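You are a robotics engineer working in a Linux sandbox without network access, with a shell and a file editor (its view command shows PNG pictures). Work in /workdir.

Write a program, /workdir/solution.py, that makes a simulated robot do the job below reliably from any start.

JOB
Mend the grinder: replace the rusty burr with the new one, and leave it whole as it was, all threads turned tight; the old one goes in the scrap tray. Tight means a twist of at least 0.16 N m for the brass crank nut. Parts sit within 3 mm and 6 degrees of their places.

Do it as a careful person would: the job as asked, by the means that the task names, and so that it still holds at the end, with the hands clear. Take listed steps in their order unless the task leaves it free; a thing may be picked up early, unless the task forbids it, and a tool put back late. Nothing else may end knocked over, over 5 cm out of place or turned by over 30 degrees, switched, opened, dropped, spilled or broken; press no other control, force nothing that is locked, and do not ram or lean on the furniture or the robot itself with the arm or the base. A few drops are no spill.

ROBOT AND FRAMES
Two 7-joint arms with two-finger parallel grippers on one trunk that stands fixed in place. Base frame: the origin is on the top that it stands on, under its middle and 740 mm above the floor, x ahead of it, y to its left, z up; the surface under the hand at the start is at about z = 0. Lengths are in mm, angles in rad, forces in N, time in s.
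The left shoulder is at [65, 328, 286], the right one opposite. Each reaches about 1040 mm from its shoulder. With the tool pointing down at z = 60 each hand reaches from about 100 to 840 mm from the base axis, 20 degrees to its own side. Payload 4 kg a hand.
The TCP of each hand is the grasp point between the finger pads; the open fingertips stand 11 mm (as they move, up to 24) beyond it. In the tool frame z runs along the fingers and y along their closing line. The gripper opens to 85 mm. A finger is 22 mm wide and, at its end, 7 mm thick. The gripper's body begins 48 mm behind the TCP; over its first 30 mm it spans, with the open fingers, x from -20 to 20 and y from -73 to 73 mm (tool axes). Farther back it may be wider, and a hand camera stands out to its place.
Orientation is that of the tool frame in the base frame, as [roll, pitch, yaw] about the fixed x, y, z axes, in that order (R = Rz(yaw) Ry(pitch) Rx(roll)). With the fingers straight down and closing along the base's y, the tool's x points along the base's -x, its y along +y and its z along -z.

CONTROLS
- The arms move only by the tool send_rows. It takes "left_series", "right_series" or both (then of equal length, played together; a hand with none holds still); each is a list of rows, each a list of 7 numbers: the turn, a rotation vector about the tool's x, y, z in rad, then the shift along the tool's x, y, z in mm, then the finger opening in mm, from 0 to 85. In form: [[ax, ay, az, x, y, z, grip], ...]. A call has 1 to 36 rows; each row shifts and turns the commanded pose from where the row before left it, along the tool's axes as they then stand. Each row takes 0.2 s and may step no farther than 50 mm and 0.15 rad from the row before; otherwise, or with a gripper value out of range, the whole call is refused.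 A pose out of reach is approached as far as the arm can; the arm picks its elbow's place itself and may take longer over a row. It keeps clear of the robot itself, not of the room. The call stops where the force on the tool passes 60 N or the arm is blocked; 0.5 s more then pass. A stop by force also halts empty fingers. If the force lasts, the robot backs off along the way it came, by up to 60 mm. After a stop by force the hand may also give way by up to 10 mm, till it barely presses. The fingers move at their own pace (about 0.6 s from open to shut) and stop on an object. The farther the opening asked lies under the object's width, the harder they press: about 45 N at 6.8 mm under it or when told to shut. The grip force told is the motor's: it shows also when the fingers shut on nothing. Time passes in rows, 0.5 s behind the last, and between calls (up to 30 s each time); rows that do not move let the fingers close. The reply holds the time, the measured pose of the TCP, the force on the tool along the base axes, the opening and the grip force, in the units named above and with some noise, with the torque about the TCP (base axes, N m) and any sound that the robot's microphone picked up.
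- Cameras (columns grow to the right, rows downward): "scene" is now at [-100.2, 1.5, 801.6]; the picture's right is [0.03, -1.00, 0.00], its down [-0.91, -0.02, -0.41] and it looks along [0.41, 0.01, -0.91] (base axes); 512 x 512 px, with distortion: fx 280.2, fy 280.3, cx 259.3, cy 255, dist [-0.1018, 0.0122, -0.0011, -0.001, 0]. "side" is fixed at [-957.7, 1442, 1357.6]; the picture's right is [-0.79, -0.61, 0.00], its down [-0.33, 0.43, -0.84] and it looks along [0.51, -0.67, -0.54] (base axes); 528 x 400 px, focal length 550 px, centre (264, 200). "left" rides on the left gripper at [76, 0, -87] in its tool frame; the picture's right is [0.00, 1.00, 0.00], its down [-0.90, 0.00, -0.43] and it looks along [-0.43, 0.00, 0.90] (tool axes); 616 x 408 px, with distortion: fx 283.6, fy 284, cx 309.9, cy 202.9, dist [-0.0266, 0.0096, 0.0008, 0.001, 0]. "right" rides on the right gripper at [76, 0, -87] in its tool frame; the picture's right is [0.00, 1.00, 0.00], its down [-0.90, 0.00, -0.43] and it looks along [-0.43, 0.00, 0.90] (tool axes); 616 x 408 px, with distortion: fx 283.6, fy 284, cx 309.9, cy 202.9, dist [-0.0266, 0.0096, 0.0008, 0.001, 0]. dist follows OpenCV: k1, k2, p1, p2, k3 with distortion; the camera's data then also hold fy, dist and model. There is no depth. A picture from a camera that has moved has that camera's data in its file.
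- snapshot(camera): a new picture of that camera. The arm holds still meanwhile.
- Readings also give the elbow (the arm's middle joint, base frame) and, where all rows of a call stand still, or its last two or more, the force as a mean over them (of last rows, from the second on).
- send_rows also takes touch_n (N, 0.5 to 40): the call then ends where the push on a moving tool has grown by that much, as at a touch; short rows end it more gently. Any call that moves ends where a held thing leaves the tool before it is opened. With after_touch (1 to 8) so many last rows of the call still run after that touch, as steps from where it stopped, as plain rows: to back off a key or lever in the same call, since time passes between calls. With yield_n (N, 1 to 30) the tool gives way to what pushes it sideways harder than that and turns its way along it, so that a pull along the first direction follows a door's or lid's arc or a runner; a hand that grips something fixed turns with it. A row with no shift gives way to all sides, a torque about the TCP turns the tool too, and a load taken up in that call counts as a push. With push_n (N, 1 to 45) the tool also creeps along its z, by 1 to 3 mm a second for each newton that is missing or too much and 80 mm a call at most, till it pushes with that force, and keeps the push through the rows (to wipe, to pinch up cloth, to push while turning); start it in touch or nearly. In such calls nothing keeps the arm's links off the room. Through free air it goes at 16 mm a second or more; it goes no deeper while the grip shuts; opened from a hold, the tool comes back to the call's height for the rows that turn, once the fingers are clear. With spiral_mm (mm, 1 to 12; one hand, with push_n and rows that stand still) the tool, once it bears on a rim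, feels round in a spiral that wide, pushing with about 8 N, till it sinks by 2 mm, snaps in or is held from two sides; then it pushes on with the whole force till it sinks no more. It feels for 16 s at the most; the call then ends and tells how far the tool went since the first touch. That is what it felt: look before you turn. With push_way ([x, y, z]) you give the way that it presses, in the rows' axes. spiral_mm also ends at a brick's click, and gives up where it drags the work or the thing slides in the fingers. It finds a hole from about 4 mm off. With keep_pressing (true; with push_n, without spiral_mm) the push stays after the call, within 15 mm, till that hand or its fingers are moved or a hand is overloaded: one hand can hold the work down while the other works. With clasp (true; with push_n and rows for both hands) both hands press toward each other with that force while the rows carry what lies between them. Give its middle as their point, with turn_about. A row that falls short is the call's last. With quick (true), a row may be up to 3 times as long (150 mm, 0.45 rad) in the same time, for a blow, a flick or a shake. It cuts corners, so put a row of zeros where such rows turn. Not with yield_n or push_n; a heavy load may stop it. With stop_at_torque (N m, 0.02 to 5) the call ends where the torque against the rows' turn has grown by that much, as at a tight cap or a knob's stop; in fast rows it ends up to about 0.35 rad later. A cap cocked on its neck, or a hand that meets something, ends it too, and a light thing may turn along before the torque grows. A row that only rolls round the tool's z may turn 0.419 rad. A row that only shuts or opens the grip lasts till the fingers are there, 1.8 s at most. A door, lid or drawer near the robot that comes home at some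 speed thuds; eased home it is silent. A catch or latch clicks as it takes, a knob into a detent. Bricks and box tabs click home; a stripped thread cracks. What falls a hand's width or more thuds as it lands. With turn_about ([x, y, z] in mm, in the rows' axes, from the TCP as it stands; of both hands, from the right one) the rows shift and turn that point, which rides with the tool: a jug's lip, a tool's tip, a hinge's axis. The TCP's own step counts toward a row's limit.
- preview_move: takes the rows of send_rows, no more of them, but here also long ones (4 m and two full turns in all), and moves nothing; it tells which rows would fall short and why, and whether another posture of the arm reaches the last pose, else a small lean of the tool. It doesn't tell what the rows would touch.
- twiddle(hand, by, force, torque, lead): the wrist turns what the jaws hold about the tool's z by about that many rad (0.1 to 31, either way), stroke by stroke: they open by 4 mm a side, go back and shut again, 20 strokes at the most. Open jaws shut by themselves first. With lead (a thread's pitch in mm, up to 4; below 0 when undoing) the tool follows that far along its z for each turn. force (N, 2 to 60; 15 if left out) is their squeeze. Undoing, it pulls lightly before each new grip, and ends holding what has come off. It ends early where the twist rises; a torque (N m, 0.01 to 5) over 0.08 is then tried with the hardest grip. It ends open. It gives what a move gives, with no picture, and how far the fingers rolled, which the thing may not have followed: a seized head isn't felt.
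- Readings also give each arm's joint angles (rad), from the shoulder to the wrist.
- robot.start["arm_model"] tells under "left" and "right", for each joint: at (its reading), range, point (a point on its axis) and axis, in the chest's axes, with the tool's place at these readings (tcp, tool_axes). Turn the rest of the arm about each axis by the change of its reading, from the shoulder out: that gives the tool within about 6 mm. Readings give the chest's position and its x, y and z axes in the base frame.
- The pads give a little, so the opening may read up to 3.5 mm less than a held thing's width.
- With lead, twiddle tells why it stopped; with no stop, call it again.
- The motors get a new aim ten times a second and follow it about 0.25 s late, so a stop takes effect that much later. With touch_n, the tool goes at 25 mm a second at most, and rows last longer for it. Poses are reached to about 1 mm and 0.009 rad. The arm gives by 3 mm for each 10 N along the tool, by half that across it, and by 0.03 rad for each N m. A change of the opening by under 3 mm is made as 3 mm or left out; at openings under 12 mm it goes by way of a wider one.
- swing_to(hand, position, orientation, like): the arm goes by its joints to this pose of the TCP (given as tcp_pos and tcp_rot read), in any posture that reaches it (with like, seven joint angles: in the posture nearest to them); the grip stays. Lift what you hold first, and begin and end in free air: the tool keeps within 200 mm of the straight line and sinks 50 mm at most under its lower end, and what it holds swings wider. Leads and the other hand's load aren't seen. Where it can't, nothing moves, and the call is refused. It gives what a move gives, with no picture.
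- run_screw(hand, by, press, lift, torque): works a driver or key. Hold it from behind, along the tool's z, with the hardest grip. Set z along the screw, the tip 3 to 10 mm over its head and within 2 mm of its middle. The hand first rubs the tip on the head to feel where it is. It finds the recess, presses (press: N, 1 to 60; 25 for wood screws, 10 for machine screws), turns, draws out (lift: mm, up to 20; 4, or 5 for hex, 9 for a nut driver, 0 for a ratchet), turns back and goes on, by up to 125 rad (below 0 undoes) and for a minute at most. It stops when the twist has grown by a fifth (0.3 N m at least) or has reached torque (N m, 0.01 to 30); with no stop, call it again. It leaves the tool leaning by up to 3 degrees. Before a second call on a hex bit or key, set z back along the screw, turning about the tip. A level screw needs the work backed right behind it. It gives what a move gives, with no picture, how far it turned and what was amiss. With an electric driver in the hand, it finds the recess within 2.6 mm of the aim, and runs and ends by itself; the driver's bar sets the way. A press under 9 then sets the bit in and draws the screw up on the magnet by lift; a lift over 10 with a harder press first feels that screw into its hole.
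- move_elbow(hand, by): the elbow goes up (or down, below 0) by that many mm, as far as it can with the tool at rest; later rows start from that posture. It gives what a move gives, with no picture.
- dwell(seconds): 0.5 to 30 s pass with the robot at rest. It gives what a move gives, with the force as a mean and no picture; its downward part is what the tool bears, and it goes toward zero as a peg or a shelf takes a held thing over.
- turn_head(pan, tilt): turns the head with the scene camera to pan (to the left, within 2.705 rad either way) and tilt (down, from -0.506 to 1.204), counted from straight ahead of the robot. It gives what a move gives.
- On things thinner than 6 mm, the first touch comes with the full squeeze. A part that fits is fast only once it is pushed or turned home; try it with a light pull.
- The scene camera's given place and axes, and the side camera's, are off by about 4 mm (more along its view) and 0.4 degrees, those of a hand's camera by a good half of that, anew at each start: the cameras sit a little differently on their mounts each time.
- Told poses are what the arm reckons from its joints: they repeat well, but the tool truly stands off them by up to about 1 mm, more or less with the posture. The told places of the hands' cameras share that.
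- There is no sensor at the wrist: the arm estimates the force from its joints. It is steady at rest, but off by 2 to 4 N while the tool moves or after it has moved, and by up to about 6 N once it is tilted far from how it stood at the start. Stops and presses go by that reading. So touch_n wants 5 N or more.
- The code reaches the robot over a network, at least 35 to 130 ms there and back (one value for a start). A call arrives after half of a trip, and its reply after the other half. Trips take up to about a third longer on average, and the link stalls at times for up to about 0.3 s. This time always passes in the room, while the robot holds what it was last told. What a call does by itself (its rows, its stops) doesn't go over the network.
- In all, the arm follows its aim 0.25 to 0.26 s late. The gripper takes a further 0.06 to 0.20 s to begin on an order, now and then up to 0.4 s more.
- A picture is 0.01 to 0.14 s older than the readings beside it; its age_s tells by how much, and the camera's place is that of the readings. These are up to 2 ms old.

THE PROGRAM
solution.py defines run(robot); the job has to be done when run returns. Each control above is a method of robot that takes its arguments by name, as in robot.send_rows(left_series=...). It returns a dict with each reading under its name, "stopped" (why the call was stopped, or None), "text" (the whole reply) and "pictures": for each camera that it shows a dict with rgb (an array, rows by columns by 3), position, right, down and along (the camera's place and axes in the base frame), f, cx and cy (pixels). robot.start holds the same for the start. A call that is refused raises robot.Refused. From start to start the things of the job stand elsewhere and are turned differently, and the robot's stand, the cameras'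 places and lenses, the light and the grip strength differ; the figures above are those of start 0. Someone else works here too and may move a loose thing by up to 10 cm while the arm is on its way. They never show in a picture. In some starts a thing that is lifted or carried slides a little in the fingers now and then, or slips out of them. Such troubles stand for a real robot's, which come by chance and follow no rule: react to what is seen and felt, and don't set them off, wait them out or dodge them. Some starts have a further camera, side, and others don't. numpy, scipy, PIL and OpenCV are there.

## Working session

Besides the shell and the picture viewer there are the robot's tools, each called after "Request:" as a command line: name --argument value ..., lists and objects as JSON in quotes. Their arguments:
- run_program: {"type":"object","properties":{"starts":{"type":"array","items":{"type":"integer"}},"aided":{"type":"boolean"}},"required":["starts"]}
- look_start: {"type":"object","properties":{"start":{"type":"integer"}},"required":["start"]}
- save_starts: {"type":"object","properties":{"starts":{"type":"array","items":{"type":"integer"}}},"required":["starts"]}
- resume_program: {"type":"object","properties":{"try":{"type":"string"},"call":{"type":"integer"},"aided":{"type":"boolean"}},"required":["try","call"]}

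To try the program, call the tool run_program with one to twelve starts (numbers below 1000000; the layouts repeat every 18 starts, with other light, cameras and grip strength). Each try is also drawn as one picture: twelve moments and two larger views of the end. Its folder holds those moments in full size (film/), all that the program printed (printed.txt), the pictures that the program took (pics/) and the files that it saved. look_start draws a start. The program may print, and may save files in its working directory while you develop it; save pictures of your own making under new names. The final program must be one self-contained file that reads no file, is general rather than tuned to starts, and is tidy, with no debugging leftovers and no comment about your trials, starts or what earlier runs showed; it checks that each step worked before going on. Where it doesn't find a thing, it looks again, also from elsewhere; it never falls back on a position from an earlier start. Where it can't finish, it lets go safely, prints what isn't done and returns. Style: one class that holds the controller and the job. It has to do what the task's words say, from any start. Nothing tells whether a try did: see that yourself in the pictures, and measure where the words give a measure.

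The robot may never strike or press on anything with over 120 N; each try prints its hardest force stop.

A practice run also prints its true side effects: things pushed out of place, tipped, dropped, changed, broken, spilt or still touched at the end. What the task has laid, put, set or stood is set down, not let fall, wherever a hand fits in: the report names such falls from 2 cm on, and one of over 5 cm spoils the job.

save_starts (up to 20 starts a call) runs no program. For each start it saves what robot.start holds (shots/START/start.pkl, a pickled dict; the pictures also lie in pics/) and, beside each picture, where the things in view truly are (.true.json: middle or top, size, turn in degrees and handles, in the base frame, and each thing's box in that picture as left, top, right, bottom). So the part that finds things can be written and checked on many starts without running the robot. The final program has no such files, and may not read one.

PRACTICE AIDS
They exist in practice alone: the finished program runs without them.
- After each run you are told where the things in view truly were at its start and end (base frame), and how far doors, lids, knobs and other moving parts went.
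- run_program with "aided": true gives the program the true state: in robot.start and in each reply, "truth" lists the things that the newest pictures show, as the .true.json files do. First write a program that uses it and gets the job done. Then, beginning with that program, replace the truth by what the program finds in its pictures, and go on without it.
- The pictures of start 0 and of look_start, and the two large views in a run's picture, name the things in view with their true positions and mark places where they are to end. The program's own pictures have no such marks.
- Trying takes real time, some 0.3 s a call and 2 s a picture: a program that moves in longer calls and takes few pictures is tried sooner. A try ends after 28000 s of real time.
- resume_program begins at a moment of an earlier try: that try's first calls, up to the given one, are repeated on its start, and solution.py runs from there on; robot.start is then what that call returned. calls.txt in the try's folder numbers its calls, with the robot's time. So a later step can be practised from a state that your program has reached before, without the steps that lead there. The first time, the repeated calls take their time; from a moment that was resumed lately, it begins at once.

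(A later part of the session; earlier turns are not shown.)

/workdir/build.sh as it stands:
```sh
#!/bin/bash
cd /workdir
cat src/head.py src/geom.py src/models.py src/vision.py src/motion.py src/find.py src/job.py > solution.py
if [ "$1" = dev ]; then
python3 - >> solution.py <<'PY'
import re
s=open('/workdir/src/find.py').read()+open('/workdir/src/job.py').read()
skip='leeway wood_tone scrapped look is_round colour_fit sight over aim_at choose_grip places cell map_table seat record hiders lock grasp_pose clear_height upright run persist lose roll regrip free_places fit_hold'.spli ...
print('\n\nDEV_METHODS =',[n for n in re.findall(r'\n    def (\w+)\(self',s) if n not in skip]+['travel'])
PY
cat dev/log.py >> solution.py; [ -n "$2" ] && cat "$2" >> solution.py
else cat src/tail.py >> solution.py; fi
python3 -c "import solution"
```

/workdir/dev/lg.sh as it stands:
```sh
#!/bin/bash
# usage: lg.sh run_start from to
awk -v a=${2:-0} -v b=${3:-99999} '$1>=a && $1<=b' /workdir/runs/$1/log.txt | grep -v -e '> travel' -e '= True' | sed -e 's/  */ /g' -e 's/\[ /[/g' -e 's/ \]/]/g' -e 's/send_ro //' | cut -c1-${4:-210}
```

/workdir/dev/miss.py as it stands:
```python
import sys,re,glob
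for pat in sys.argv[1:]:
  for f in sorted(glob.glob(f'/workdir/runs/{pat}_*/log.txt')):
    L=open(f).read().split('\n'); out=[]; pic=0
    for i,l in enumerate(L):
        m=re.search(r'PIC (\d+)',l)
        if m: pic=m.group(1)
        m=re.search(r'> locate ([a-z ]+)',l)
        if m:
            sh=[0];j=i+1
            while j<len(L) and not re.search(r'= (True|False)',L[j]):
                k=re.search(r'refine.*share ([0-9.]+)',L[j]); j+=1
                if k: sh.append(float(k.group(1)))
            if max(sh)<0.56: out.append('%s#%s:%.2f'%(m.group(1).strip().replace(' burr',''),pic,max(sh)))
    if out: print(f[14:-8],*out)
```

```bash
cd /workdir && dev/lg.sh 058_start119 0 9999 200 | grep -v "refine body\|> locate\|> on_shaft" | head -50
```

```text
 620.9 > check_crank
 625.9 #1 21 [500.1 -166.9 239.1] w 49.9 F [-1.5 -1.9 1.5] q [-0.2 0.6 -1. 1.5 0.5 1.3 1.6] ez 632 
 627.0 #2 2 12 [499.3 -166.8 225.] w 49.9 F [-1.5 -0.9 1.5] q [-0.2 0.6 -0.9 1.5 0.5 1.3 1.6] ez 627 
 627.0 > find crank
 627.0 #3 PIC 1
 627.0 refine crank 0 share 0.84 [481.2 -149.9 144.5] tilt 4.7 est-true [-1.6 0.2 0.5] tilt 6
 627.0 > sag
 627.0 = 0.0884961068909616
 627.0 > settle_crank 0.072
 627.0 > approach crank
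 628.4 #4 1 [499.3 -166.8 225.] w 34.0 F [-1.4 -1. 1.4] q [-0.2 0.6 -0.9 1.5 0.5 1.3 1.6] ez 627 
 629.7 #5 3 [499.4 -167.7 239.6] w 34.0 F [-1.8 -1.8 0.8] q [-0.2 0.6 -0.9 1.5 0.5 1.3 1.6] ez 633 
 631.0 #6 2 12 [499.2 -168.3 221.6] w 34.0 F [-1.2 -0.8 1.5] q [-0.2 0.6 -0.9 1.5 0.5 1.3 1.6] ez 628 
 631.0 > find crank
 631.0 #7 PIC 2
 631.0 refine crank 0 share 0.80 [481.3 -149.7 144.6] tilt 5.0 est-true [-1.4 0.4 0.4] tilt 6
 632.2 #8 1 [499.1 -168.1 221.7] w 34.0 F [-1.8 -1.2 1.4] q [-0.2 0.6 -1. 1.5 0.5 1.2 1.6] ez 627 
 634.2 #9 4 8 [499.4 -167.9 185.7] w 34.0 F [-1.7 -1.3 2.1] q [-0.2 0.7 -0.9 1.6 0.6 1.2 1.5] ez 618 
 634.9 #10 1 [499.2 -167.9 184.3] w 34.0 F [-2. -1.9 1.6] q [-0.2 0.7 -0.9 1.6 0.6 1.2 1.5] ez 617 
 636.9 #11 7 7 [499. -167.7 165.4] w 34.0 F [-1.6 -2. 1.2] q [-0.2 0.7 -0.9 1.6 0.6 1.1 1.5] ez 610 
 636.9 > close_on crank
 638.0 #12 1 [499.4 -167.7 165.3] w 13.2 F [0.1 -0.9 1.2] q [-0.2 0.7 -0.9 1.6 0.6 1.1 1.5] ez 610 
 638.8 #13 1 [498.9 -166.5 167.5] w 13.2 F [0. -1.7 0.2] q [-0.1 0.7 -0.9 1.7 0.7 1.1 1.5] ez 619 est-true [-1.1 0.1 -0.3] tilt 1 
 639.9 #14 3 [499.2 -166.6 167.5] w 13.2 F [-2.7 0.3 1.4] q [-0.1 0.7 -0.9 1.7 0.7 1.1 1.5] ez 619 est-true [-1.8 0.1 -0.4] tilt 2 
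 641.7 #15 6 [500.1 -166.3 165.9] w 13.2 F [-4.3 -0.4 8.8] q [-0.2 0.7 -0.9 1.6 0.6 1.1 1.5] ez 613 est-true [-0.9 -0.5 0.6] tilt 3 
 643.8 #16 8 [500. -166.6 165.7] w 13.2 F [-4.2 -0.5 8.3] q [-0.2 0.7 -0.9 1.6 0.6 1.1 1.5] ez 614 est-true [-1.1 0.2 0.4] tilt 3 
 645.1 #17 4 [500. -166.6 165.6] w 13.2 F [-4.4 1.1 2.5] q [-0.2 0.7 -0.9 1.6 0.6 1.1 1.5] ez 614 est-true [-1.1 0.2 0.2] tilt 4 
 645.1 > let_go crank
 646.5 #18 1 [500. -166.7 165.6] w 34.0 F [-1.4 -2.3 0.4] q [-0.2 0.7 -0.9 1.6 0.6 1.1 1.5] ez 614 
 649.5 #19 6 10 [500.3 -167.8 224.8] w 34.0 F [-1.9 -1.9 -0.1] q [-0.2 0.6 -0.9 1.5 0.6 1.2 1.6] ez 631 
 649.5 > find crank
 649.5 #20 PIC 3
 649.5 refine crank 0 share 0.93 [481.3 -151.2 144.4] tilt 3.5 est-true [-0.8 -0.8 0.2] tilt 4
 649.5 > sag
 649.5 = 0.06090448675948266
 649.5 > sag
 649.5 = 0.06090448675948266
 649.5 READ crank [510.0, -175.0, 162.0] y-42.0 t4 | nut [482.0, -149.0, 166.0] y34.0 t0 | body [482.0, -149.0, 86.0] y-41.0 t0
 649.5 > withdraw
 649.5 > recover
 651.1 #21 1 [500.6 -168.2 224.7] w 46.0 F [-1.1 -2.6 0.3] q [-0.2 0.6 -0.9 1.5 0.6 1.2 1.6] ez 631 
 652.2 #22 2 15 [501.1 -167.4 240.6] w 46.0 F [-0.6 -2.1 1.] q [-0.2 0.6 -0.9 1.5 0.5 1.3 1.6] ez 635 
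 656.1 #23 16 [350.6 -284.8 511.3] w 46.0 F [-1.4 -1.7 1.3] q [-0.7 0. -0.9 1.2 0. 1.9 1.5] ez 706 
```

```bash
cd /workdir && rm -rf src_bak9 && cp -r src src_bak9 && ./build.sh dev
```

```text
(no output)
```

Request:
run_program --starts '[127,128,129,130,131,132,133,134,135,136,137,140]' --aided true

```text
start 127: the program ran to its end; ended at 654 s after 405 calls; force stops 0; side effects: none; picture: runs/059_start127/film.png
truly, at the start (base frame, mm): spice grinder body middle [476.0, -102.0, 86.0], turned 13.0 degrees; new burr middle [267.0, 9.0, 11.0], turned -152.0 degrees; copper hopper middle [476.0, -102.0, 105.0], turned 13.0 degrees; grinder crank middle [513.0, -94.0, 162.0], turned 13.0 degrees; brass crank nut middle [476.0, -102.0, 166.0], turned 13.0 degrees; rusty burr middle [476.0, -102.0, 86.0], turned 13.0 degrees; scrap tray top [734.0, -197.0, 4.0], turned -17.0 degrees
truly, at the end (base frame, mm): spice grinder body middle [476.0, -102.0, 86.0], turned 13.0 degrees; new burr middle [476.0, -102.0, 86.0], turned -42.0 degrees; copper hopper middle [475.0, -103.0, 105.0], turned 14.0 degrees; grinder crank middle [513.0, -94.0, 162.0], turned 13.0 degrees; brass crank nut middle [476.0, -102.0, 166.0], turned 95.0 degrees; rusty burr middle [736.0, -191.0, 15.0], turned -8.0 degrees; scrap tray top [734.0, -197.0, 4.0], turned -17.0 degrees
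The grinder is mended.

start 128: the program ran to its end; ended at 680 s after 387 calls; force stops 0; side effects: none; picture: runs/059_start128/film.png
truly, at the start (base frame, mm): spice grinder body middle [561.0, -195.0, 86.0], turned 0.0 degrees; new burr middle [605.0, 6.0, 11.0], turned 63.0 degrees; copper hopper middle [561.0, -195.0, 105.0], turned 0.0 degrees; grinder crank middle [600.0, -195.0, 162.0], turned 0.0 degrees; brass crank nut middle [561.0, -195.0, 166.0], turned 0.0 degrees; rusty burr middle [561.0, -195.0, 86.0], turned 0.0 degrees; scrap tray top [750.0, -151.0, 4.0], turned -27.0 degrees
truly, at the end (base frame, mm): spice grinder body middle [562.0, -195.0, 86.0], turned 0.0 degrees; new burr middle [562.0, -196.0, 86.0], turned 53.0 degrees; copper hopper middle [562.0, -196.0, 105.0], turned 1.0 degrees; grinder crank middle [600.0, -195.0, 162.0], turned 0.0 degrees; brass crank nut middle [562.0, -195.0, 166.0], turned 95.0 degrees; rusty burr middle [755.0, -145.0, 15.0], turned 90.0 degrees; scrap tray top [750.0, -151.0, 4.0], turned -27.0 degrees
The grinder is mended.

start 129: the program ran to its end; ended at 690 s after 424 calls; force stops 0; side effects: none; picture: runs/059_start129/film.png
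truly, at the start (base frame, mm): spice grinder body middle [422.0, -108.0, 86.0], turned -13.0 degrees; new burr middle [212.0, -30.0, 11.0], turned 147.0 degrees; copper hopper middle [422.0, -108.0, 105.0], turned -13.0 degrees; grinder crank middle [459.0, -117.0, 162.0], turned -13.0 degrees; brass crank nut middle [422.0, -108.0, 166.0], turned -13.0 degrees; rusty burr middle [422.0, -108.0, 86.0], turned -13.0 degrees; scrap tray top [604.0, -62.0, 4.0], turned 24.0 degrees
truly, at the end (base frame, mm): spice grinder body middle [422.0, -108.0, 86.0], turned -13.0 degrees; new burr middle [422.0, -108.0, 86.0], turned 105.0 degrees; copper hopper middle [422.0, -109.0, 105.0], turned -14.0 degrees; grinder crank middle [459.0, -117.0, 162.0], turned -13.0 degrees; brass crank nut middle [422.0, -108.0, 166.0], turned 108.0 degrees; rusty burr middle [601.0, -56.0, 15.0], turned 6.0 degrees; scrap tray top [604.0, -62.0, 4.0], turned 24.0 degrees
Setback: the nut has slipped out of the fingers.
The grinder is mended.

start 130: the program ran to its end; ended at 653 s after 389 calls; force stops 0; side effects: none; picture: runs/059_start130/film.png
truly, at the start (base frame, mm): spice grinder body middle [537.0, -209.0, 86.0], turned -3.0 degrees; new burr middle [491.0, -90.0, 11.0], turned -62.0 degrees; copper hopper middle [537.0, -209.0, 105.0], turned -3.0 degrees; grinder crank middle [575.0, -211.0, 162.0], turned -3.0 degrees; brass crank nut middle [537.0, -209.0, 166.0], turned -3.0 degrees; rusty burr middle [537.0, -209.0, 86.0], turned -3.0 degrees; scrap tray top [825.0, -56.0, 4.0], turned 8.0 degrees
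truly, at the end (base frame, mm): spice grinder body middle [537.0, -209.0, 86.0], turned -3.0 degrees; new burr middle [536.0, -209.0, 86.0], turned -12.0 degrees; copper hopper middle [536.0, -209.0, 105.0], turned -4.0 degrees; grinder crank middle [575.0, -211.0, 162.0], turned -3.0 degrees; brass crank nut middle [537.0, -209.0, 166.0], turned 84.0 degrees; rusty burr middle [827.0, -49.0, 15.0], turned 98.0 degrees; scrap tray top [825.0, -56.0, 4.0], turned 8.0 degrees
The grinder is mended.

start 131: the program ran to its end; ended at 687 s after 408 calls; force stops 0; side effects: none; picture: runs/059_start131/film.png
truly, at the start (base frame, mm): spice grinder body middle [628.0, -125.0, 86.0], turned 13.0 degrees; new burr middle [695.0, 25.0, 11.0], turned 155.0 degrees; copper hopper middle [628.0, -125.0, 105.0], turned 13.0 degrees; grinder crank middle [665.0, -116.0, 162.0], turned 13.0 degrees; brass crank nut middle [628.0, -125.0, 166.0], turned 13.0 degrees; scrap tray top [807.0, -100.0, 4.0], turned 11.0 degrees
truly, at the end (base frame, mm): spice grinder body middle [628.0, -125.0, 86.0], turned 13.0 degrees; new burr middle [629.0, -125.0, 86.0], turned -125.0 degrees; copper hopper middle [628.0, -125.0, 105.0], turned 13.0 degrees; grinder crank middle [665.0, -116.0, 162.0], turned 13.0 degrees; brass crank nut middle [628.0, -125.0, 166.0], turned 96.0 degrees; rusty burr middle [809.0, -94.0, 15.0], turned 11.0 degrees; scrap tray top [807.0, -100.0, 4.0], turned 11.0 degrees
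The grinder is mended.

start 132: the program ran to its end; ended at 965 s after 592 calls; force stops 0; side effects: none; picture: runs/059_start132/film.png
truly, at the start (base frame, mm): spice grinder body middle [389.0, -122.0, 86.0], turned -11.0 degrees; new burr middle [231.0, 6.0, 11.0], turned -150.0 degrees; copper hopper middle [389.0, -122.0, 105.0], turned -11.0 degrees; grinder crank middle [426.0, -130.0, 162.0], turned -11.0 degrees; brass crank nut middle [389.0, -122.0, 166.0], turned -11.0 degrees; rusty burr middle [389.0, -122.0, 86.0], turned -11.0 degrees; scrap tray top [638.0, -75.0, 4.0], turned 31.0 degrees; spice grinder leaflet middle [611.0, 148.0, 133.0], turned -1.0 degrees; scrap tray middle [638.0, -75.0, 11.0], turned 31.0 degrees
truly, at the end (base frame, mm): spice grinder body middle [389.0, -123.0, 86.0], turned -11.0 degrees; new burr middle [389.0, -123.0, 86.0], turned -20.0 degrees; copper hopper middle [390.0, -123.0, 105.0], turned -65.0 degrees; grinder crank middle [426.0, -130.0, 162.0], turned -11.0 degrees; brass crank nut middle [389.0, -123.0, 166.0], turned -155.0 degrees; rusty burr middle [642.0, -75.0, 15.0], turned -45.0 degrees; scrap tray top [637.0, -72.0, 4.0], turned 31.0 degrees
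Setback: the nut has slipped out of the fingers.
Setback: the nut has slipped out of the fingers.
Setback: the crank has slipped out of the fingers.
Setback: the hopper has slipped out of the fingers.
Setback: the new burr has slipped out of the fingers.
The grinder is mended.

start 133: the program ran to its end; ended at 647 s after 401 calls; force stops 0; side effects: none; picture: runs/059_start133/film.png
truly, at the start (base frame, mm): spice grinder body middle [449.0, -68.0, 86.0], turned 1.0 degrees; new burr middle [608.0, 46.0, 11.0], turned 41.0 degrees; copper hopper middle [449.0, -68.0, 105.0], turned 1.0 degrees; grinder crank middle [487.0, -67.0, 162.0], turned 1.0 degrees; brass crank nut middle [449.0, -68.0, 166.0], turned 1.0 degrees; rusty burr middle [449.0, -68.0, 86.0], turned 1.0 degrees; scrap tray top [677.0, -192.0, 4.0], turned 39.0 degrees; scrap tray middle [677.0, -192.0, 11.0], turned 39.0 degrees
truly, at the end (base frame, mm): spice grinder body middle [449.0, -68.0, 86.0], turned 1.0 degrees; new burr middle [450.0, -67.0, 86.0], turned 20.0 degrees; copper hopper middle [449.0, -68.0, 105.0], turned 1.0 degrees; grinder crank middle [487.0, -67.0, 162.0], turned 1.0 degrees; brass crank nut middle [449.0, -68.0, 166.0], turned 66.0 degrees; rusty burr middle [681.0, -192.0, 15.0], turned -29.0 degrees; scrap tray top [677.0, -192.0, 4.0], turned 39.0 degrees
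The grinder is mended.

start 134: the program ran to its end; ended at 668 s after 392 calls; force stops 0; side effects: none; picture: runs/059_start134/film.png
truly, at the start (base frame, mm): spice grinder body middle [375.0, -170.0, 86.0], turned -13.0 degrees; new burr middle [493.0, -26.0, 11.0], turned 106.0 degrees; copper hopper middle [375.0, -170.0, 105.0], turned -13.0 degrees; grinder crank middle [413.0, -178.0, 162.0], turned -13.0 degrees; brass crank nut middle [375.0, -170.0, 166.0], turned -13.0 degrees; rusty burr middle [375.0, -170.0, 86.0], turned -13.0 degrees; scrap tray top [659.0, -65.0, 4.0], turned -35.0 degrees; spice grinder leaflet middle [672.0, 153.0, 133.0], turned -7.0 degrees
truly, at the end (base frame, mm): spice grinder body middle [375.0, -170.0, 86.0], turned -13.0 degrees; new burr middle [375.0, -170.0, 86.0], turned 105.0 degrees; copper hopper middle [375.0, -170.0, 105.0], turned -14.0 degrees; grinder crank middle [413.0, -178.0, 162.0], turned -13.0 degrees; brass crank nut middle [375.0, -170.0, 166.0], turned 75.0 degrees; rusty burr middle [663.0, -58.0, 15.0], turned 97.0 degrees; scrap tray top [659.0, -65.0, 4.0], turned -35.0 degrees
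The grinder is mended.

start 135: the program ran to its end; ended at 686 s after 429 calls; force stops 0; side effects: none; picture: runs/059_start135/film.png
truly, at the start (base frame, mm): spice grinder body middle [581.0, -185.0, 86.0], turned 45.0 degrees; new burr middle [406.0, 41.0, 11.0], turned 175.0 degrees; copper hopper middle [581.0, -185.0, 105.0], turned 45.0 degrees; grinder crank middle [607.0, -158.0, 162.0], turned 45.0 degrees; brass crank nut middle [581.0, -185.0, 166.0], turned 45.0 degrees; rusty burr middle [581.0, -185.0, 86.0], turned 45.0 degrees; scrap tray top [729.0, 1.0, 4.0], turned 4.0 degrees; scrap tray middle [729.0, 1.0, 11.0], turned 4.0 degrees; spice grinder leaflet middle [812.0, 233.0, 133.0], turned -1.0 degrees
truly, at the end (base frame, mm): spice grinder body middle [581.0, -185.0, 86.0], turned 45.0 degrees; new burr middle [581.0, -185.0, 86.0], turned 175.0 degrees; copper hopper middle [580.0, -185.0, 105.0], turned 45.0 degrees; grinder crank middle [608.0, -158.0, 162.0], turned 45.0 degrees; brass crank nut middle [581.0, -185.0, 166.0], turned 126.0 degrees; rusty burr middle [731.0, 8.0, 15.0], turned 166.0 degrees; scrap tray top [729.0, 1.0, 4.0], turned 4.0 degrees
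The grinder is mended.

start 136: the program ran to its end; ended at 724 s after 432 calls; force stops 0; side effects: none; picture: runs/059_start136/film.png
truly, at the start (base frame, mm): spice grinder body middle [694.0, -185.0, 86.0], turned -12.0 degrees; new burr middle [532.0, -42.0, 11.0], turned -3.0 degrees; copper hopper middle [694.0, -185.0, 105.0], turned -12.0 degrees; grinder crank middle [732.0, -193.0, 162.0], turned -12.0 degrees; brass crank nut middle [694.0, -185.0, 166.0], turned -12.0 degrees; scrap tray top [915.0, -79.0, 4.0], turned -22.0 degrees
truly, at the end (base frame, mm): spice grinder body middle [694.0, -185.0, 86.0], turned -12.0 degrees; new burr middle [694.0, -185.0, 86.0], turned 13.0 degrees; copper hopper middle [695.0, -185.0, 105.0], turned 5.0 degrees; grinder crank middle [732.0, -193.0, 162.0], turned -12.0 degrees; brass crank nut middle [694.0, -185.0, 166.0], turned 85.0 degrees; rusty burr middle [919.0, -76.0, 15.0], turned 48.0 degrees; scrap tray top [915.0, -79.0, 4.0], turned -22.0 degrees
Setback: the new burr has slipped out of the fingers.
The grinder is mended.

start 137: the program ran to its end; ended at 640 s after 395 calls; force stops 0; side effects: none; picture: runs/059_start137/film.png
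truly, at the start (base frame, mm): spice grinder body middle [482.0, -149.0, 86.0], turned -41.0 degrees; new burr middle [432.0, -1.0, 11.0], turned 177.0 degrees; copper hopper middle [482.0, -149.0, 105.0], turned -41.0 degrees; grinder crank middle [511.0, -174.0, 162.0], turned -41.0 degrees; brass crank nut middle [482.0, -149.0, 166.0], turned -41.0 degrees; rusty burr middle [482.0, -149.0, 86.0], turned -41.0 degrees; scrap tray top [703.0, -23.0, 4.0], turned 34.0 degrees; spice grinder leaflet middle [638.0, 204.0, 133.0], turned 9.0 degrees
truly, at the end (base frame, mm): spice grinder body middle [482.0, -149.0, 86.0], turned -41.0 degrees; new burr middle [482.0, -150.0, 86.0], turned -54.0 degrees; copper hopper middle [481.0, -150.0, 105.0], turned -41.0 degrees; grinder crank middle [511.0, -174.0, 162.0], turned -41.0 degrees; brass crank nut middle [482.0, -149.0, 166.0], turned 34.0 degrees; rusty burr middle [707.0, -24.0, 15.0], turned -52.0 degrees; scrap tray top [703.0, -23.0, 4.0], turned 34.0 degrees
The grinder is mended.

start 140: the program ran to its end; ended at 674 s after 379 calls; force stops 0; side effects: none; picture: runs/059_start140/film.png
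truly, at the start (base frame, mm): spice grinder body middle [245.0, 66.0, 86.0], turned -65.0 degrees; new burr middle [162.0, 206.0, 11.0], turned 7.0 degrees; copper hopper middle [245.0, 66.0, 105.0], turned -65.0 degrees; grinder crank middle [261.0, 31.0, 162.0], turned -65.0 degrees; brass crank nut middle [245.0, 66.0, 166.0], turned -65.0 degrees; rusty burr middle [245.0, 66.0, 86.0], turned -65.0 degrees; scrap tray top [313.0, -183.0, 4.0], turned -93.0 degrees; spice grinder leaflet middle [565.0, -216.0, 133.0], turned -89.0 degrees; scrap tray middle [313.0, -183.0, 11.0], turned -93.0 degrees
truly, at the end (base frame, mm): spice grinder body middle [246.0, 66.0, 86.0], turned -65.0 degrees; new burr middle [246.0, 66.0, 86.0], turned 48.0 degrees; copper hopper middle [246.0, 66.0, 105.0], turned -56.0 degrees; grinder crank middle [262.0, 31.0, 162.0], turned -65.0 degrees; brass crank nut middle [246.0, 66.0, 166.0], turned 14.0 degrees; rusty burr middle [323.0, -185.0, 15.0], turned 68.0 degrees; scrap tray top [313.0, -183.0, 4.0], turned -93.0 degrees
The grinder is mended.
```

```bash
cd /workdir && cat dev/sum.sh && dev/sum.sh 059 2>&1 | cut -c1-200 | head -70
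```

```text
#!/bin/bash
# usage: sum.sh run
for d in /workdir/runs/$1_*; do echo "== $(basename $d) $(tail -n 1 $d/log.txt | cut -c1-7)s $(tr '\n' ' ' < $d/printed.txt | cut -c1-400)"
grep -e '!! SLID' -e '!! EXC' -e 'unreachable' $d/log.txt | sed 's/  */ /g' | cut -c1-150 | head -n 8
grep END $d/log.txt | grep -v leaflet | sed -e 's/.*END //' -e 's/\.0//g' -e 's/spice grinder //' -e 's/grinder //' -e 's/copper //' -e 's/brass crank //' -e 's/scrap //' | tr '\n' ';'; echo; done
== 059_start127  653.8 s The grinder is mended. 
body [476, -102, 86] 13 0;new burr [476, -102, 86] -42 0;hopper [475, -103, 105] 14 0;crank [513, -94, 162] 13 4;nut [476, -102, 166] 95 0;rusty burr [736, -191, 15] -8 0;tray [734, -197, 11] -17 0;
== 059_start128  679.9 s The grinder is mended. 
body [562, -195, 86] 0 0;new burr [562, -196, 86] 53 0;hopper [562, -196, 105] 1 0;crank [600, -195, 162] 0 4;nut [562, -195, 166] 95 0;rusty burr [755, -145, 15] 90 0;tray [750, -151, 11] -27 0;
== 059_start129  689.8 s Setback: the nut has slipped out of the fingers. The grinder is mended. 
 497.0 !! SLID nut [-1.8 0.2 17.8] -> [ -0.8 10.7 231.6] true [562.0, -240.0, 8.0] 59.0 0
body [422, -108, 86] -13 0;new burr [422, -108, 86] 105 0;hopper [422, -109, 105] -14 0;crank [459, -117, 162] -13 4;nut [422, -108, 166] 108 0;rusty burr [601, -56, 15] 6 0;tray [604, -62, 11] 24 0;
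== 059_start130  653.2 s The grinder is mended. 
 436.2 !! SLID crank [-10.5 -0.9 4.8] -> [-11.8 1.2 4.8] true [574.0, -209.0, 235.0] -3.0 0
body [537, -209, 86] -3 0;new burr [536, -209, 86] -12 0;hopper [536, -209, 105] -4 0;crank [575, -211, 162] -3 4;nut [537, -209, 166] 84 0;rusty burr [827, -49, 15] 98 0;tray [825, -56, 11] 8 0;
== 059_start131  686.4 s The grinder is mended. 
body [628, -125, 86] 13 0;new burr [629, -125, 86] -125 0;hopper [628, -125, 105] 13 0;crank [665, -116, 162] 13 4;nut [628, -125, 166] 96 0;tray [807, -100, 11] 11 0;rusty burr [809, -94, 15] 11 0;
== 059_start132  965.5 s Setback: the nut has slipped out of the fingers. Setback: the nut has slipped out of the fingers. Setback: the crank has slipped out of the fingers. Setback: the hopper has sl
 168.9 !! SLID nut [-0.8 -0.1 17.7] -> [-103.3 -62.3 224.7] true [368.0, -242.0, 15.0] 95.0 141
 209.9 !! SLID nut [ 2.8 0.7 21.2] -> [-107.5 1.5 74.2] true [545.0, -216.0, 8.0] -172.0 0
 293.0 !! SLID crank [-12. -0.8 5.9] -> [ 52.1 -17.3 143.7] true [744.0, -237.0, 45.0] -146.0 64
 420.3 !! SLID hopper [ 0.9 -0.2 33.6] -> [179.8 -89.9 165. ] true [630.0, -219.0, 32.0] -116.0 92
body [389, -123, 86] -11 0;new burr [389, -123, 86] -20 0;hopper [390, -123, 105] -65 0;crank [426, -130, 162] -11 4;nut [389, -123, 166] -155 0;rusty burr [642, -75, 15] -45 0;tray [637, -72, 11] 31 
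== 059_start133  646.9 s The grinder is mended. 
body [449, -68, 86] 1 0;new burr [450, -67, 86] 20 0;hopper [449, -68, 105] 1 0;crank [487, -67, 162] 1 4;nut [449, -68, 166] 66 0;rusty burr [681, -192, 15] -29 0;tray [677, -192, 11] 39 0;
== 059_start134  667.6 s The grinder is mended. 
body [375, -170, 86] -13 0;new burr [375, -170, 86] 105 0;hopper [375, -170, 105] -14 0;crank [413, -178, 162] -13 4;nut [375, -170, 166] 75 0;rusty burr [663, -58, 15] 97 0;tray [659, -65, 11] -35 0;
== 059_start135  685.8 s The grinder is mended. 
 303.0 !! SLID old burr [-8.6 1.1 15.7] -> [-8.1 -0.5 17.5] true [726.0, 6.0, 222.0] 166.0 0
body [581, -185, 86] 45 0;new burr [581, -185, 86] 175 0;hopper [580, -185, 105] 45 0;crank [608, -158, 162] 45 4;nut [581, -185, 166] 126 0;rusty burr [731, 8, 15] 166 0;tray [729, 1, 11] 4 0;
== 059_start136  724.0 s Setback: the new burr has slipped out of the fingers. The grinder is mended. 
 350.5 !! SLID new burr [-6.5 -0.4 16.9] -> [-81.6 10.8 112.2] true [525.0, -51.0, 11.0] 1.0 0
 443.4 !! SLID hopper [ 0.5 0.3 34.2] -> [ 3.4 0.2 36.5] true [697.0, -185.0, 234.0] 5.0 0
 486.1 !! SLID crank [-10.8 0.8 5.6] -> [-11.8 -0.8 7.3] true [730.0, -196.0, 233.0] -13.0 4
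body [694, -185, 86] -12 0;new burr [694, -185, 86] 13 0;hopper [695, -185, 105] 5 0;crank [732, -193, 162] -12 4;nut [694, -185, 166] 85 0;tray [915, -79, 11] -22 0;rusty burr [919, -76, 15] 48 0;
== 059_start137  640.1 s The grinder is mended. 
body [482, -149, 86] -41 0;new burr [482, -150, 86] -54 0;hopper [481, -150, 105] -41 0;crank [511, -174, 162] -41 4;nut [482, -149, 166] 34 0;rusty burr [707, -24, 15] -52 0;tray [703, -23, 11] 34 0;
== 059_start140  674.2 s The grinder is mended. 
body [246, 66, 86] -65 0;new burr [246, 66, 86] 48 0;hopper [246, 66, 105] -56 0;crank [262, 31, 162] -65 4;nut [246, 66, 166] 14 0;rusty burr [323, -185, 15] 68 0;tray [313, -183, 11] -93 0;
```

```bash
cd /workdir && for d in runs/059_start*; do echo -n "${d#runs/}: "; awk '/> settle_crank|> check_crank/{f=1} /> install nut/{f=0} /> check_crank/{printf "| "} f&&/refine crank/{for(i=1;i<=NF;i++) if($i=="tilt"){printf "r%s/t%s ", $(i+1), $NF; break}}' $d/log.txt; echo -n " twist:"; awk '/> twist/{f=1} f&&/ = /{printf " %s", $NF; f=0}' $d/log.txt; grep "END grinder crank" $d/log.txt | sed 's/.*END grinder crank//'; done | tr -s ' '; python3 dev/miss.py 059 2>&1 | tail -20
```

```text
059_start127: r2.7/t4 | r3.7/t4 twist: 0.43999999999999995 [513.0, -94.0, 162.0] 13.0 4
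059_start128: r2.5/t4 | r3.4/t4 twist: 0.46499999999999997 [600.0, -195.0, 162.0] 0.0 4
059_start129: r2.9/t4 | r3.8/t4 twist: 0.7799999999999999 [459.0, -117.0, 162.0] -13.0 4
059_start130: r2.9/t4 | r3.5/t4 twist: 0.5349999999999999 [575.0, -211.0, 162.0] -3.0 4
059_start131: r2.4/t4 | r3.4/t4 twist: 0.575 [665.0, -116.0, 162.0] 13.0 4
059_start132: r2.6/t4 | r3.5/t4 twist: 0.475 [426.0, -130.0, 162.0] -11.0 4
059_start133: r2.4/t4 | r3.5/t4 twist: 0.635 [487.0, -67.0, 162.0] 1.0 4
059_start134: r2.8/t4 | r3.5/t4 twist: 0.4 [413.0, -178.0, 162.0] -13.0 4
059_start135: r2.0/t4 | r3.2/t4 twist: 0.535 [608.0, -158.0, 162.0] 45.0 4
059_start136: r3.5/t5 r3.5/t5 r2.4/t4 | r3.7/t4 twist: 0.615 [732.0, -193.0, 162.0] -12.0 4
059_start137: r2.8/t4 | r3.6/t4 twist: 0.525 [511.0, -174.0, 162.0] -41.0 4
059_start140: r2.6/t4 | r3.0/t4 twist: 0.61 [262.0, 31.0, 162.0] -65.0 4
059_start132 hopper inf#30:0.38
```

```bash
cd /workdir && ./build.sh && cp solution.py dev/final_v3.py && wc -l solution.py && awk 'length>120' solution.py | wc -l && grep -n "open(\|pickle\|truth\|imwrite\|import \|^class \|^def " solution.py; python3 -m pyflakes solution.py 2>&1 | head; md5sum solution.py
```

```text
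1477 solution.py
0
6:from types import SimpleNamespace
8:import cv2
9:import numpy as np
10:from numpy.linalg import inv, norm
11:from scipy.ndimage import maximum_filter1d
12:from scipy.optimize import least_squares
13:from scipy.spatial import ConvexHull
14:from scipy.spatial.transform import Rotation
22:class Mender:
1476:def run(robot):
python3.13: No module named pyflakes
6a9733aeb2b21544fb277928265ce6f0  solution.py
```

Request:
run_program --starts '[142,143,144,145,146,147,148,149,150,151,152,153]'

```text
start 142: the program ran to its end; ended at 765 s after 469 calls; force stops 0; side effects: none; picture: runs/060_start142/film.png
truly, at the start (base frame, mm): spice grinder body middle [460.0, -60.0, 86.0], turned 33.0 degrees; new burr middle [277.0, -129.0, 11.0], turned -171.0 degrees; copper hopper middle [460.0, -60.0, 105.0], turned 33.0 degrees; grinder crank middle [492.0, -40.0, 162.0], turned 33.0 degrees; brass crank nut middle [460.0, -60.0, 166.0], turned 33.0 degrees; rusty burr middle [460.0, -60.0, 86.0], turned 33.0 degrees; scrap tray top [808.0, -179.0, 4.0], turned 3.0 degrees
truly, at the end (base frame, mm): spice grinder body middle [460.0, -60.0, 86.0], turned 33.0 degrees; new burr middle [461.0, -60.0, 86.0], turned -125.0 degrees; copper hopper middle [460.0, -61.0, 105.0], turned 33.0 degrees; grinder crank middle [493.0, -40.0, 162.0], turned 32.0 degrees; brass crank nut middle [460.0, -60.0, 166.0], turned 106.0 degrees; rusty burr middle [809.0, -174.0, 15.0], turned 110.0 degrees; scrap tray top [808.0, -179.0, 4.0], turned 3.0 degrees
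Setback: the new burr has slipped out of the fingers.
The grinder is mended.

start 143: the program ran to its end; ended at 735 s after 444 calls; force stops 0; side effects: none; picture: runs/060_start143/film.png
truly, at the start (base frame, mm): spice grinder body middle [544.0, -137.0, 86.0], turned 56.0 degrees; new burr middle [395.0, 109.0, 11.0], turned -134.0 degrees; copper hopper middle [544.0, -137.0, 105.0], turned 56.0 degrees; grinder crank middle [565.0, -105.0, 162.0], turned 56.0 degrees; brass crank nut middle [544.0, -137.0, 166.0], turned 56.0 degrees; rusty burr middle [544.0, -137.0, 86.0], turned 56.0 degrees; scrap tray top [757.0, 5.0, 4.0], turned -30.0 degrees
truly, at the end (base frame, mm): spice grinder body middle [544.0, -137.0, 86.0], turned 56.0 degrees; new burr middle [545.0, -137.0, 86.0], turned 82.0 degrees; copper hopper middle [544.0, -137.0, 105.0], turned 60.0 degrees; grinder crank middle [565.0, -105.0, 162.0], turned 56.0 degrees; brass crank nut middle [544.0, -137.0, 166.0], turned 154.0 degrees; rusty burr middle [760.0, 13.0, 15.0], turned 55.0 degrees; scrap tray top [757.0, 5.0, 4.0], turned -30.0 degrees
Setback: the new burr has slipped out of the fingers.
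Setback: the new burr has slipped out of the fingers.
The grinder is mended.

start 144: the program ran to its end; ended at 735 s after 416 calls; force stops 0; side effects: none; picture: runs/060_start144/film.png
truly, at the start (base frame, mm): spice grinder body middle [184.0, 84.0, 86.0], turned -66.0 degrees; new burr middle [249.0, 228.0, 11.0], turned -115.0 degrees; copper hopper middle [184.0, 84.0, 105.0], turned -66.0 degrees; grinder crank middle [199.0, 49.0, 162.0], turned -66.0 degrees; brass crank nut middle [184.0, 84.0, 166.0], turned -66.0 degrees; rusty burr middle [184.0, 84.0, 86.0], turned -66.0 degrees; scrap tray top [251.0, -134.0, 4.0], turned -89.0 degrees; spice grinder leaflet middle [588.0, -114.0, 133.0], turned -78.0 degrees; scrap tray middle [251.0, -134.0, 11.0], turned -89.0 degrees
truly, at the end (base frame, mm): spice grinder body middle [184.0, 85.0, 86.0], turned -66.0 degrees; new burr middle [184.0, 85.0, 86.0], turned -108.0 degrees; copper hopper middle [184.0, 84.0, 105.0], turned -73.0 degrees; grinder crank middle [199.0, 50.0, 162.0], turned -66.0 degrees; brass crank nut middle [184.0, 85.0, 166.0], turned 14.0 degrees; rusty burr middle [255.0, -132.0, 15.0], turned 84.0 degrees; scrap tray top [251.0, -134.0, 4.0], turned -89.0 degrees
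Setback: the hopper has slipped out of the fingers.
The grinder is mended.

start 145: the program ran to its end; ended at 664 s after 404 calls; force stops 0; side effects: none; picture: runs/060_start145/film.png
truly, at the start (base frame, mm): spice grinder body middle [476.0, -102.0, 86.0], turned 13.0 degrees; new burr middle [267.0, 9.0, 11.0], turned -152.0 degrees; copper hopper middle [476.0, -102.0, 105.0], turned 13.0 degrees; grinder crank middle [513.0, -94.0, 162.0], turned 13.0 degrees; brass crank nut middle [476.0, -102.0, 166.0], turned 13.0 degrees; rusty burr middle [476.0, -102.0, 86.0], turned 13.0 degrees; scrap tray top [734.0, -197.0, 4.0], turned -17.0 degrees
truly, at the end (base frame, mm): spice grinder body middle [476.0, -102.0, 86.0], turned 13.0 degrees; new burr middle [477.0, -102.0, 86.0], turned -42.0 degrees; copper hopper middle [476.0, -102.0, 105.0], turned 14.0 degrees; grinder crank middle [513.0, -94.0, 162.0], turned 13.0 degrees; brass crank nut middle [476.0, -102.0, 166.0], turned 128.0 degrees; rusty burr middle [736.0, -200.0, 15.0], turned -140.0 degrees; scrap tray top [734.0, -197.0, 4.0], turned -17.0 degrees
The grinder is mended.

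start 146: the program ran to its end; ended at 855 s after 521 calls; force stops 0; side effects: none; picture: runs/060_start146/film.png
truly, at the start (base frame, mm): spice grinder body middle [561.0, -195.0, 86.0], turned 0.0 degrees; new burr middle [605.0, 6.0, 11.0], turned 63.0 degrees; copper hopper middle [561.0, -195.0, 105.0], turned 0.0 degrees; grinder crank middle [600.0, -195.0, 162.0], turned 0.0 degrees; brass crank nut middle [561.0, -195.0, 166.0], turned 0.0 degrees; scrap tray top [750.0, -151.0, 4.0], turned -27.0 degrees
truly, at the end (base frame, mm): spice grinder body middle [561.0, -195.0, 86.0], turned 0.0 degrees; new burr middle [562.0, -195.0, 86.0], turned 42.0 degrees; copper hopper middle [561.0, -195.0, 105.0], turned 1.0 degrees; grinder crank middle [600.0, -195.0, 162.0], turned 0.0 degrees; brass crank nut middle [561.0, -195.0, 166.0], turned 96.0 degrees; rusty burr middle [753.0, -144.0, 15.0], turned 91.0 degrees; scrap tray top [750.0, -151.0, 4.0], turned -27.0 degrees
Setback: the nut has slipped out of the fingers.
Setback: the nut has slipped out of the fingers.
The grinder is mended.

start 147: the program ran to its end; ended at 845 s after 527 calls; force stops 0; side effects: none; picture: runs/060_start147/film.png
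truly, at the start (base frame, mm): spice grinder body middle [422.0, -109.0, 86.0], turned -13.0 degrees; new burr middle [212.0, -30.0, 11.0], turned 146.0 degrees; copper hopper middle [422.0, -109.0, 105.0], turned -13.0 degrees; grinder crank middle [459.0, -117.0, 162.0], turned -13.0 degrees; brass crank nut middle [422.0, -109.0, 166.0], turned -13.0 degrees; rusty burr middle [422.0, -109.0, 86.0], turned -13.0 degrees; scrap tray top [604.0, -63.0, 4.0], turned 24.0 degrees
truly, at the end (base frame, mm): spice grinder body middle [422.0, -109.0, 86.0], turned -13.0 degrees; new burr middle [422.0, -110.0, 86.0], turned -80.0 degrees; copper hopper middle [423.0, -109.0, 105.0], turned 145.0 degrees; grinder crank middle [459.0, -117.0, 162.0], turned -13.0 degrees; brass crank nut middle [422.0, -109.0, 166.0], turned -178.0 degrees; rusty burr middle [602.0, -56.0, 15.0], turned 5.0 degrees; scrap tray top [604.0, -63.0, 4.0], turned 24.0 degrees
Setback: the nut has slipped out of the fingers.
Setback: the nut has slipped out of the fingers.
Setback: the hopper has slipped out of the fingers.
Setback: the arm finds no way to its aim.
The grinder is mended.

start 148: the program ran to its end; ended at 729 s after 447 calls; force stops 0; side effects: none; picture: runs/060_start148/film.png
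truly, at the start (base frame, mm): spice grinder body middle [537.0, -209.0, 86.0], turned -3.0 degrees; new burr middle [491.0, -90.0, 11.0], turned -62.0 degrees; copper hopper middle [537.0, -209.0, 105.0], turned -3.0 degrees; grinder crank middle [575.0, -211.0, 162.0], turned -3.0 degrees; brass crank nut middle [537.0, -209.0, 166.0], turned -3.0 degrees; scrap tray top [825.0, -56.0, 4.0], turned 8.0 degrees; spice grinder leaflet middle [730.0, 181.0, 133.0], turned 6.0 degrees
truly, at the end (base frame, mm): spice grinder body middle [537.0, -208.0, 86.0], turned -3.0 degrees; new burr middle [537.0, -209.0, 86.0], turned -13.0 degrees; copper hopper middle [538.0, -208.0, 105.0], turned -4.0 degrees; grinder crank middle [575.0, -211.0, 162.0], turned -3.0 degrees; brass crank nut middle [537.0, -208.0, 166.0], turned 84.0 degrees; rusty burr middle [830.0, -49.0, 15.0], turned 148.0 degrees; scrap tray top [825.0, -56.0, 4.0], turned 8.0 degrees
Setback: the old burr has slipped out of the fingers.
The grinder is mended.

start 149: the program ran to its end; ended at 871 s after 540 calls; force stops 0; side effects: none; picture: runs/060_start149/film.png
truly, at the start (base frame, mm): spice grinder body middle [628.0, -125.0, 86.0], turned 13.0 degrees; new burr middle [695.0, 25.0, 11.0], turned 155.0 degrees; copper hopper middle [628.0, -125.0, 105.0], turned 13.0 degrees; grinder crank middle [665.0, -116.0, 162.0], turned 13.0 degrees; brass crank nut middle [628.0, -125.0, 166.0], turned 13.0 degrees; rusty burr middle [628.0, -125.0, 86.0], turned 13.0 degrees; scrap tray top [807.0, -101.0, 4.0], turned 11.0 degrees
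truly, at the end (base frame, mm): spice grinder body middle [628.0, -125.0, 86.0], turned 13.0 degrees; new burr middle [628.0, -125.0, 86.0], turned 165.0 degrees; copper hopper middle [628.0, -125.0, 105.0], turned 12.0 degrees; grinder crank middle [665.0, -116.0, 162.0], turned 14.0 degrees; brass crank nut middle [628.0, -125.0, 166.0], turned 95.0 degrees; rusty burr middle [808.0, -94.0, 15.0], turned 10.0 degrees; scrap tray top [807.0, -101.0, 4.0], turned 11.0 degrees
Setback: the crank has slipped out of the fingers.
Setback: the old burr has slipped out of the fingers.
Setback: the crank has slipped out of the fingers.
The grinder is mended.

start 150: the program ran to its end; ended at 638 s after 381 calls; force stops 0; side effects: none; picture: runs/060_start150/film.png
truly, at the start (base frame, mm): spice grinder body middle [389.0, -122.0, 86.0], turned -11.0 degrees; new burr middle [231.0, 6.0, 11.0], turned -150.0 degrees; copper hopper middle [389.0, -122.0, 105.0], turned -11.0 degrees; grinder crank middle [426.0, -130.0, 162.0], turned -11.0 degrees; brass crank nut middle [389.0, -122.0, 166.0], turned -11.0 degrees; rusty burr middle [389.0, -122.0, 86.0], turned -11.0 degrees; scrap tray top [638.0, -75.0, 4.0], turned 31.0 degrees; spice grinder leaflet middle [611.0, 148.0, 133.0], turned -1.0 degrees
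truly, at the end (base frame, mm): spice grinder body middle [389.0, -122.0, 86.0], turned -11.0 degrees; new burr middle [389.0, -122.0, 86.0], turned -20.0 degrees; copper hopper middle [389.0, -122.0, 105.0], turned -12.0 degrees; grinder crank middle [426.0, -130.0, 162.0], turned -11.0 degrees; brass crank nut middle [389.0, -122.0, 166.0], turned 75.0 degrees; rusty burr middle [641.0, -79.0, 15.0], turned -42.0 degrees; scrap tray top [638.0, -75.0, 4.0], turned 31.0 degrees
The grinder is mended.

start 151: the program ran to its end; ended at 685 s after 412 calls; force stops 0; side effects: none; picture: runs/060_start151/film.png
truly, at the start (base frame, mm): spice grinder body middle [449.0, -68.0, 86.0], turned 1.0 degrees; new burr middle [608.0, 46.0, 11.0], turned 41.0 degrees; copper hopper middle [449.0, -68.0, 105.0], turned 1.0 degrees; grinder crank middle [487.0, -67.0, 162.0], turned 1.0 degrees; brass crank nut middle [449.0, -68.0, 166.0], turned 1.0 degrees; rusty burr middle [449.0, -68.0, 86.0], turned 1.0 degrees; scrap tray top [677.0, -192.0, 4.0], turned 39.0 degrees
truly, at the end (base frame, mm): spice grinder body middle [449.0, -68.0, 86.0], turned 1.0 degrees; new burr middle [450.0, -68.0, 86.0], turned 45.0 degrees; copper hopper middle [449.0, -68.0, 105.0], turned 1.0 degrees; grinder crank middle [487.0, -67.0, 162.0], turned 1.0 degrees; brass crank nut middle [449.0, -68.0, 166.0], turned 94.0 degrees; rusty burr middle [680.0, -194.0, 15.0], turned -29.0 degrees; scrap tray top [677.0, -192.0, 4.0], turned 39.0 degrees
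The grinder is mended.

start 152: the program ran to its end; ended at 1180 s after 707 calls; force stops 0; side effects: none; picture: runs/060_start152/film.png
truly, at the start (base frame, mm): spice grinder body middle [375.0, -170.0, 86.0], turned -13.0 degrees; new burr middle [493.0, -26.0, 11.0], turned 106.0 degrees; copper hopper middle [375.0, -170.0, 105.0], turned -13.0 degrees; grinder crank middle [413.0, -178.0, 162.0], turned -13.0 degrees; brass crank nut middle [375.0, -170.0, 166.0], turned -13.0 degrees; rusty burr middle [375.0, -170.0, 86.0], turned -13.0 degrees; scrap tray top [659.0, -65.0, 4.0], turned -35.0 degrees; spice grinder leaflet middle [672.0, 153.0, 133.0], turned -7.0 degrees; scrap tray middle [659.0, -65.0, 11.0], turned -35.0 degrees
truly, at the end (base frame, mm): spice grinder body middle [376.0, -169.0, 86.0], turned -13.0 degrees; new burr middle [376.0, -169.0, 86.0], turned 106.0 degrees; copper hopper middle [376.0, -170.0, 105.0], turned 79.0 degrees; grinder crank middle [413.0, -178.0, 162.0], turned -13.0 degrees; brass crank nut middle [376.0, -169.0, 166.0], turned -30.0 degrees; rusty burr middle [663.0, -58.0, 15.0], turned 94.0 degrees; scrap tray top [659.0, -65.0, 4.0], turned -35.0 degrees
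Setback: the nut has slipped out of the fingers.
Setback: the fingers did not close on the nut.
Setback: the nut has slipped out of the fingers.
Setback: the nut has slipped out of the fingers.
Setback: the crank has slipped out of the fingers.
Setback: the crank has slipped out of the fingers.
Setback: the hopper has slipped out of the fingers.
The grinder is mended.

start 153: the program ran to its end; ended at 687 s after 395 calls; force stops 0; side effects: none; picture: runs/060_start153/film.png
truly, at the start (base frame, mm): spice grinder body middle [581.0, -185.0, 86.0], turned 45.0 degrees; new burr middle [406.0, 41.0, 11.0], turned 175.0 degrees; copper hopper middle [581.0, -185.0, 105.0], turned 45.0 degrees; grinder crank middle [607.0, -158.0, 162.0], turned 45.0 degrees; brass crank nut middle [581.0, -185.0, 166.0], turned 45.0 degrees; rusty burr middle [581.0, -185.0, 86.0], turned 45.0 degrees; scrap tray top [729.0, 1.0, 4.0], turned 4.0 degrees
truly, at the end (base frame, mm): spice grinder body middle [581.0, -185.0, 86.0], turned 45.0 degrees; new burr middle [581.0, -184.0, 86.0], turned 175.0 degrees; copper hopper middle [581.0, -185.0, 105.0], turned 45.0 degrees; grinder crank middle [608.0, -158.0, 162.0], turned 45.0 degrees; brass crank nut middle [581.0, -185.0, 166.0], turned 125.0 degrees; rusty burr middle [731.0, 8.0, 15.0], turned 155.0 degrees; scrap tray top [729.0, 1.0, 4.0], turned 4.0 degrees
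The grinder is mended.
```

```bash
cd /workdir; for r in 049 050 052 053 059 060; do n=0; s=0; t=0; for d in runs/${r}_start*; do k=$(grep -c "slipped" $d/printed.txt); t=$((t+1)); s=$((s+k)); [ $k -gt 0 ] && n=$((n+1)); done; echo "$r: $n of $t starts with slips, $s slips"; done; ls runs/060_start152 runs/060_start152/film; cmp solution.py runs/060_start152/solution.py && echo same; cat dev/pic.py
```

```text
049: 4 of 12 starts with slips, 6 slips
050: 3 of 12 starts with slips, 6 slips
052: 5 of 12 starts with slips, 8 slips
053: 4 of 12 starts with slips, 4 slips
059: 3 of 12 starts with slips, 7 slips
060: 8 of 12 starts with slips, 19 slips
runs/060_start152:
calls.txt
film
film.png
pics
printed.txt
solution.py

runs/060_start152/film:
00_0s.png
01_33s.png
02_81s.png
03_120s.png
04_180s.png
05_259s.png
06_409s.png
07_570s.png
08_705s.png
09_832s.png
10_1031s.png
11_1180s.png
same
import sys, json, pickle; sys.path.insert(0,'/workdir/dev')
from rep import *
from PIL import Image
def pic(folder, name):
    p = json.load(open(f'/workdir/runs/{folder}/pics/{name}.json')); p['rgb'] = np.array(Image.open(f'/workdir/runs/{folder}/pics/{name}.png').convert('RGB'))
    for k in ('position','right','down','along'): p[k] = np.array(p[k], float)
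    return p
def fresh(folder):
    r = R(); r.start = pickle.load(open('/workdir/shots/%d/start.pkl' % (int(folder.split('start')[1]) % 18), 'rb')); return Mender(r)
```

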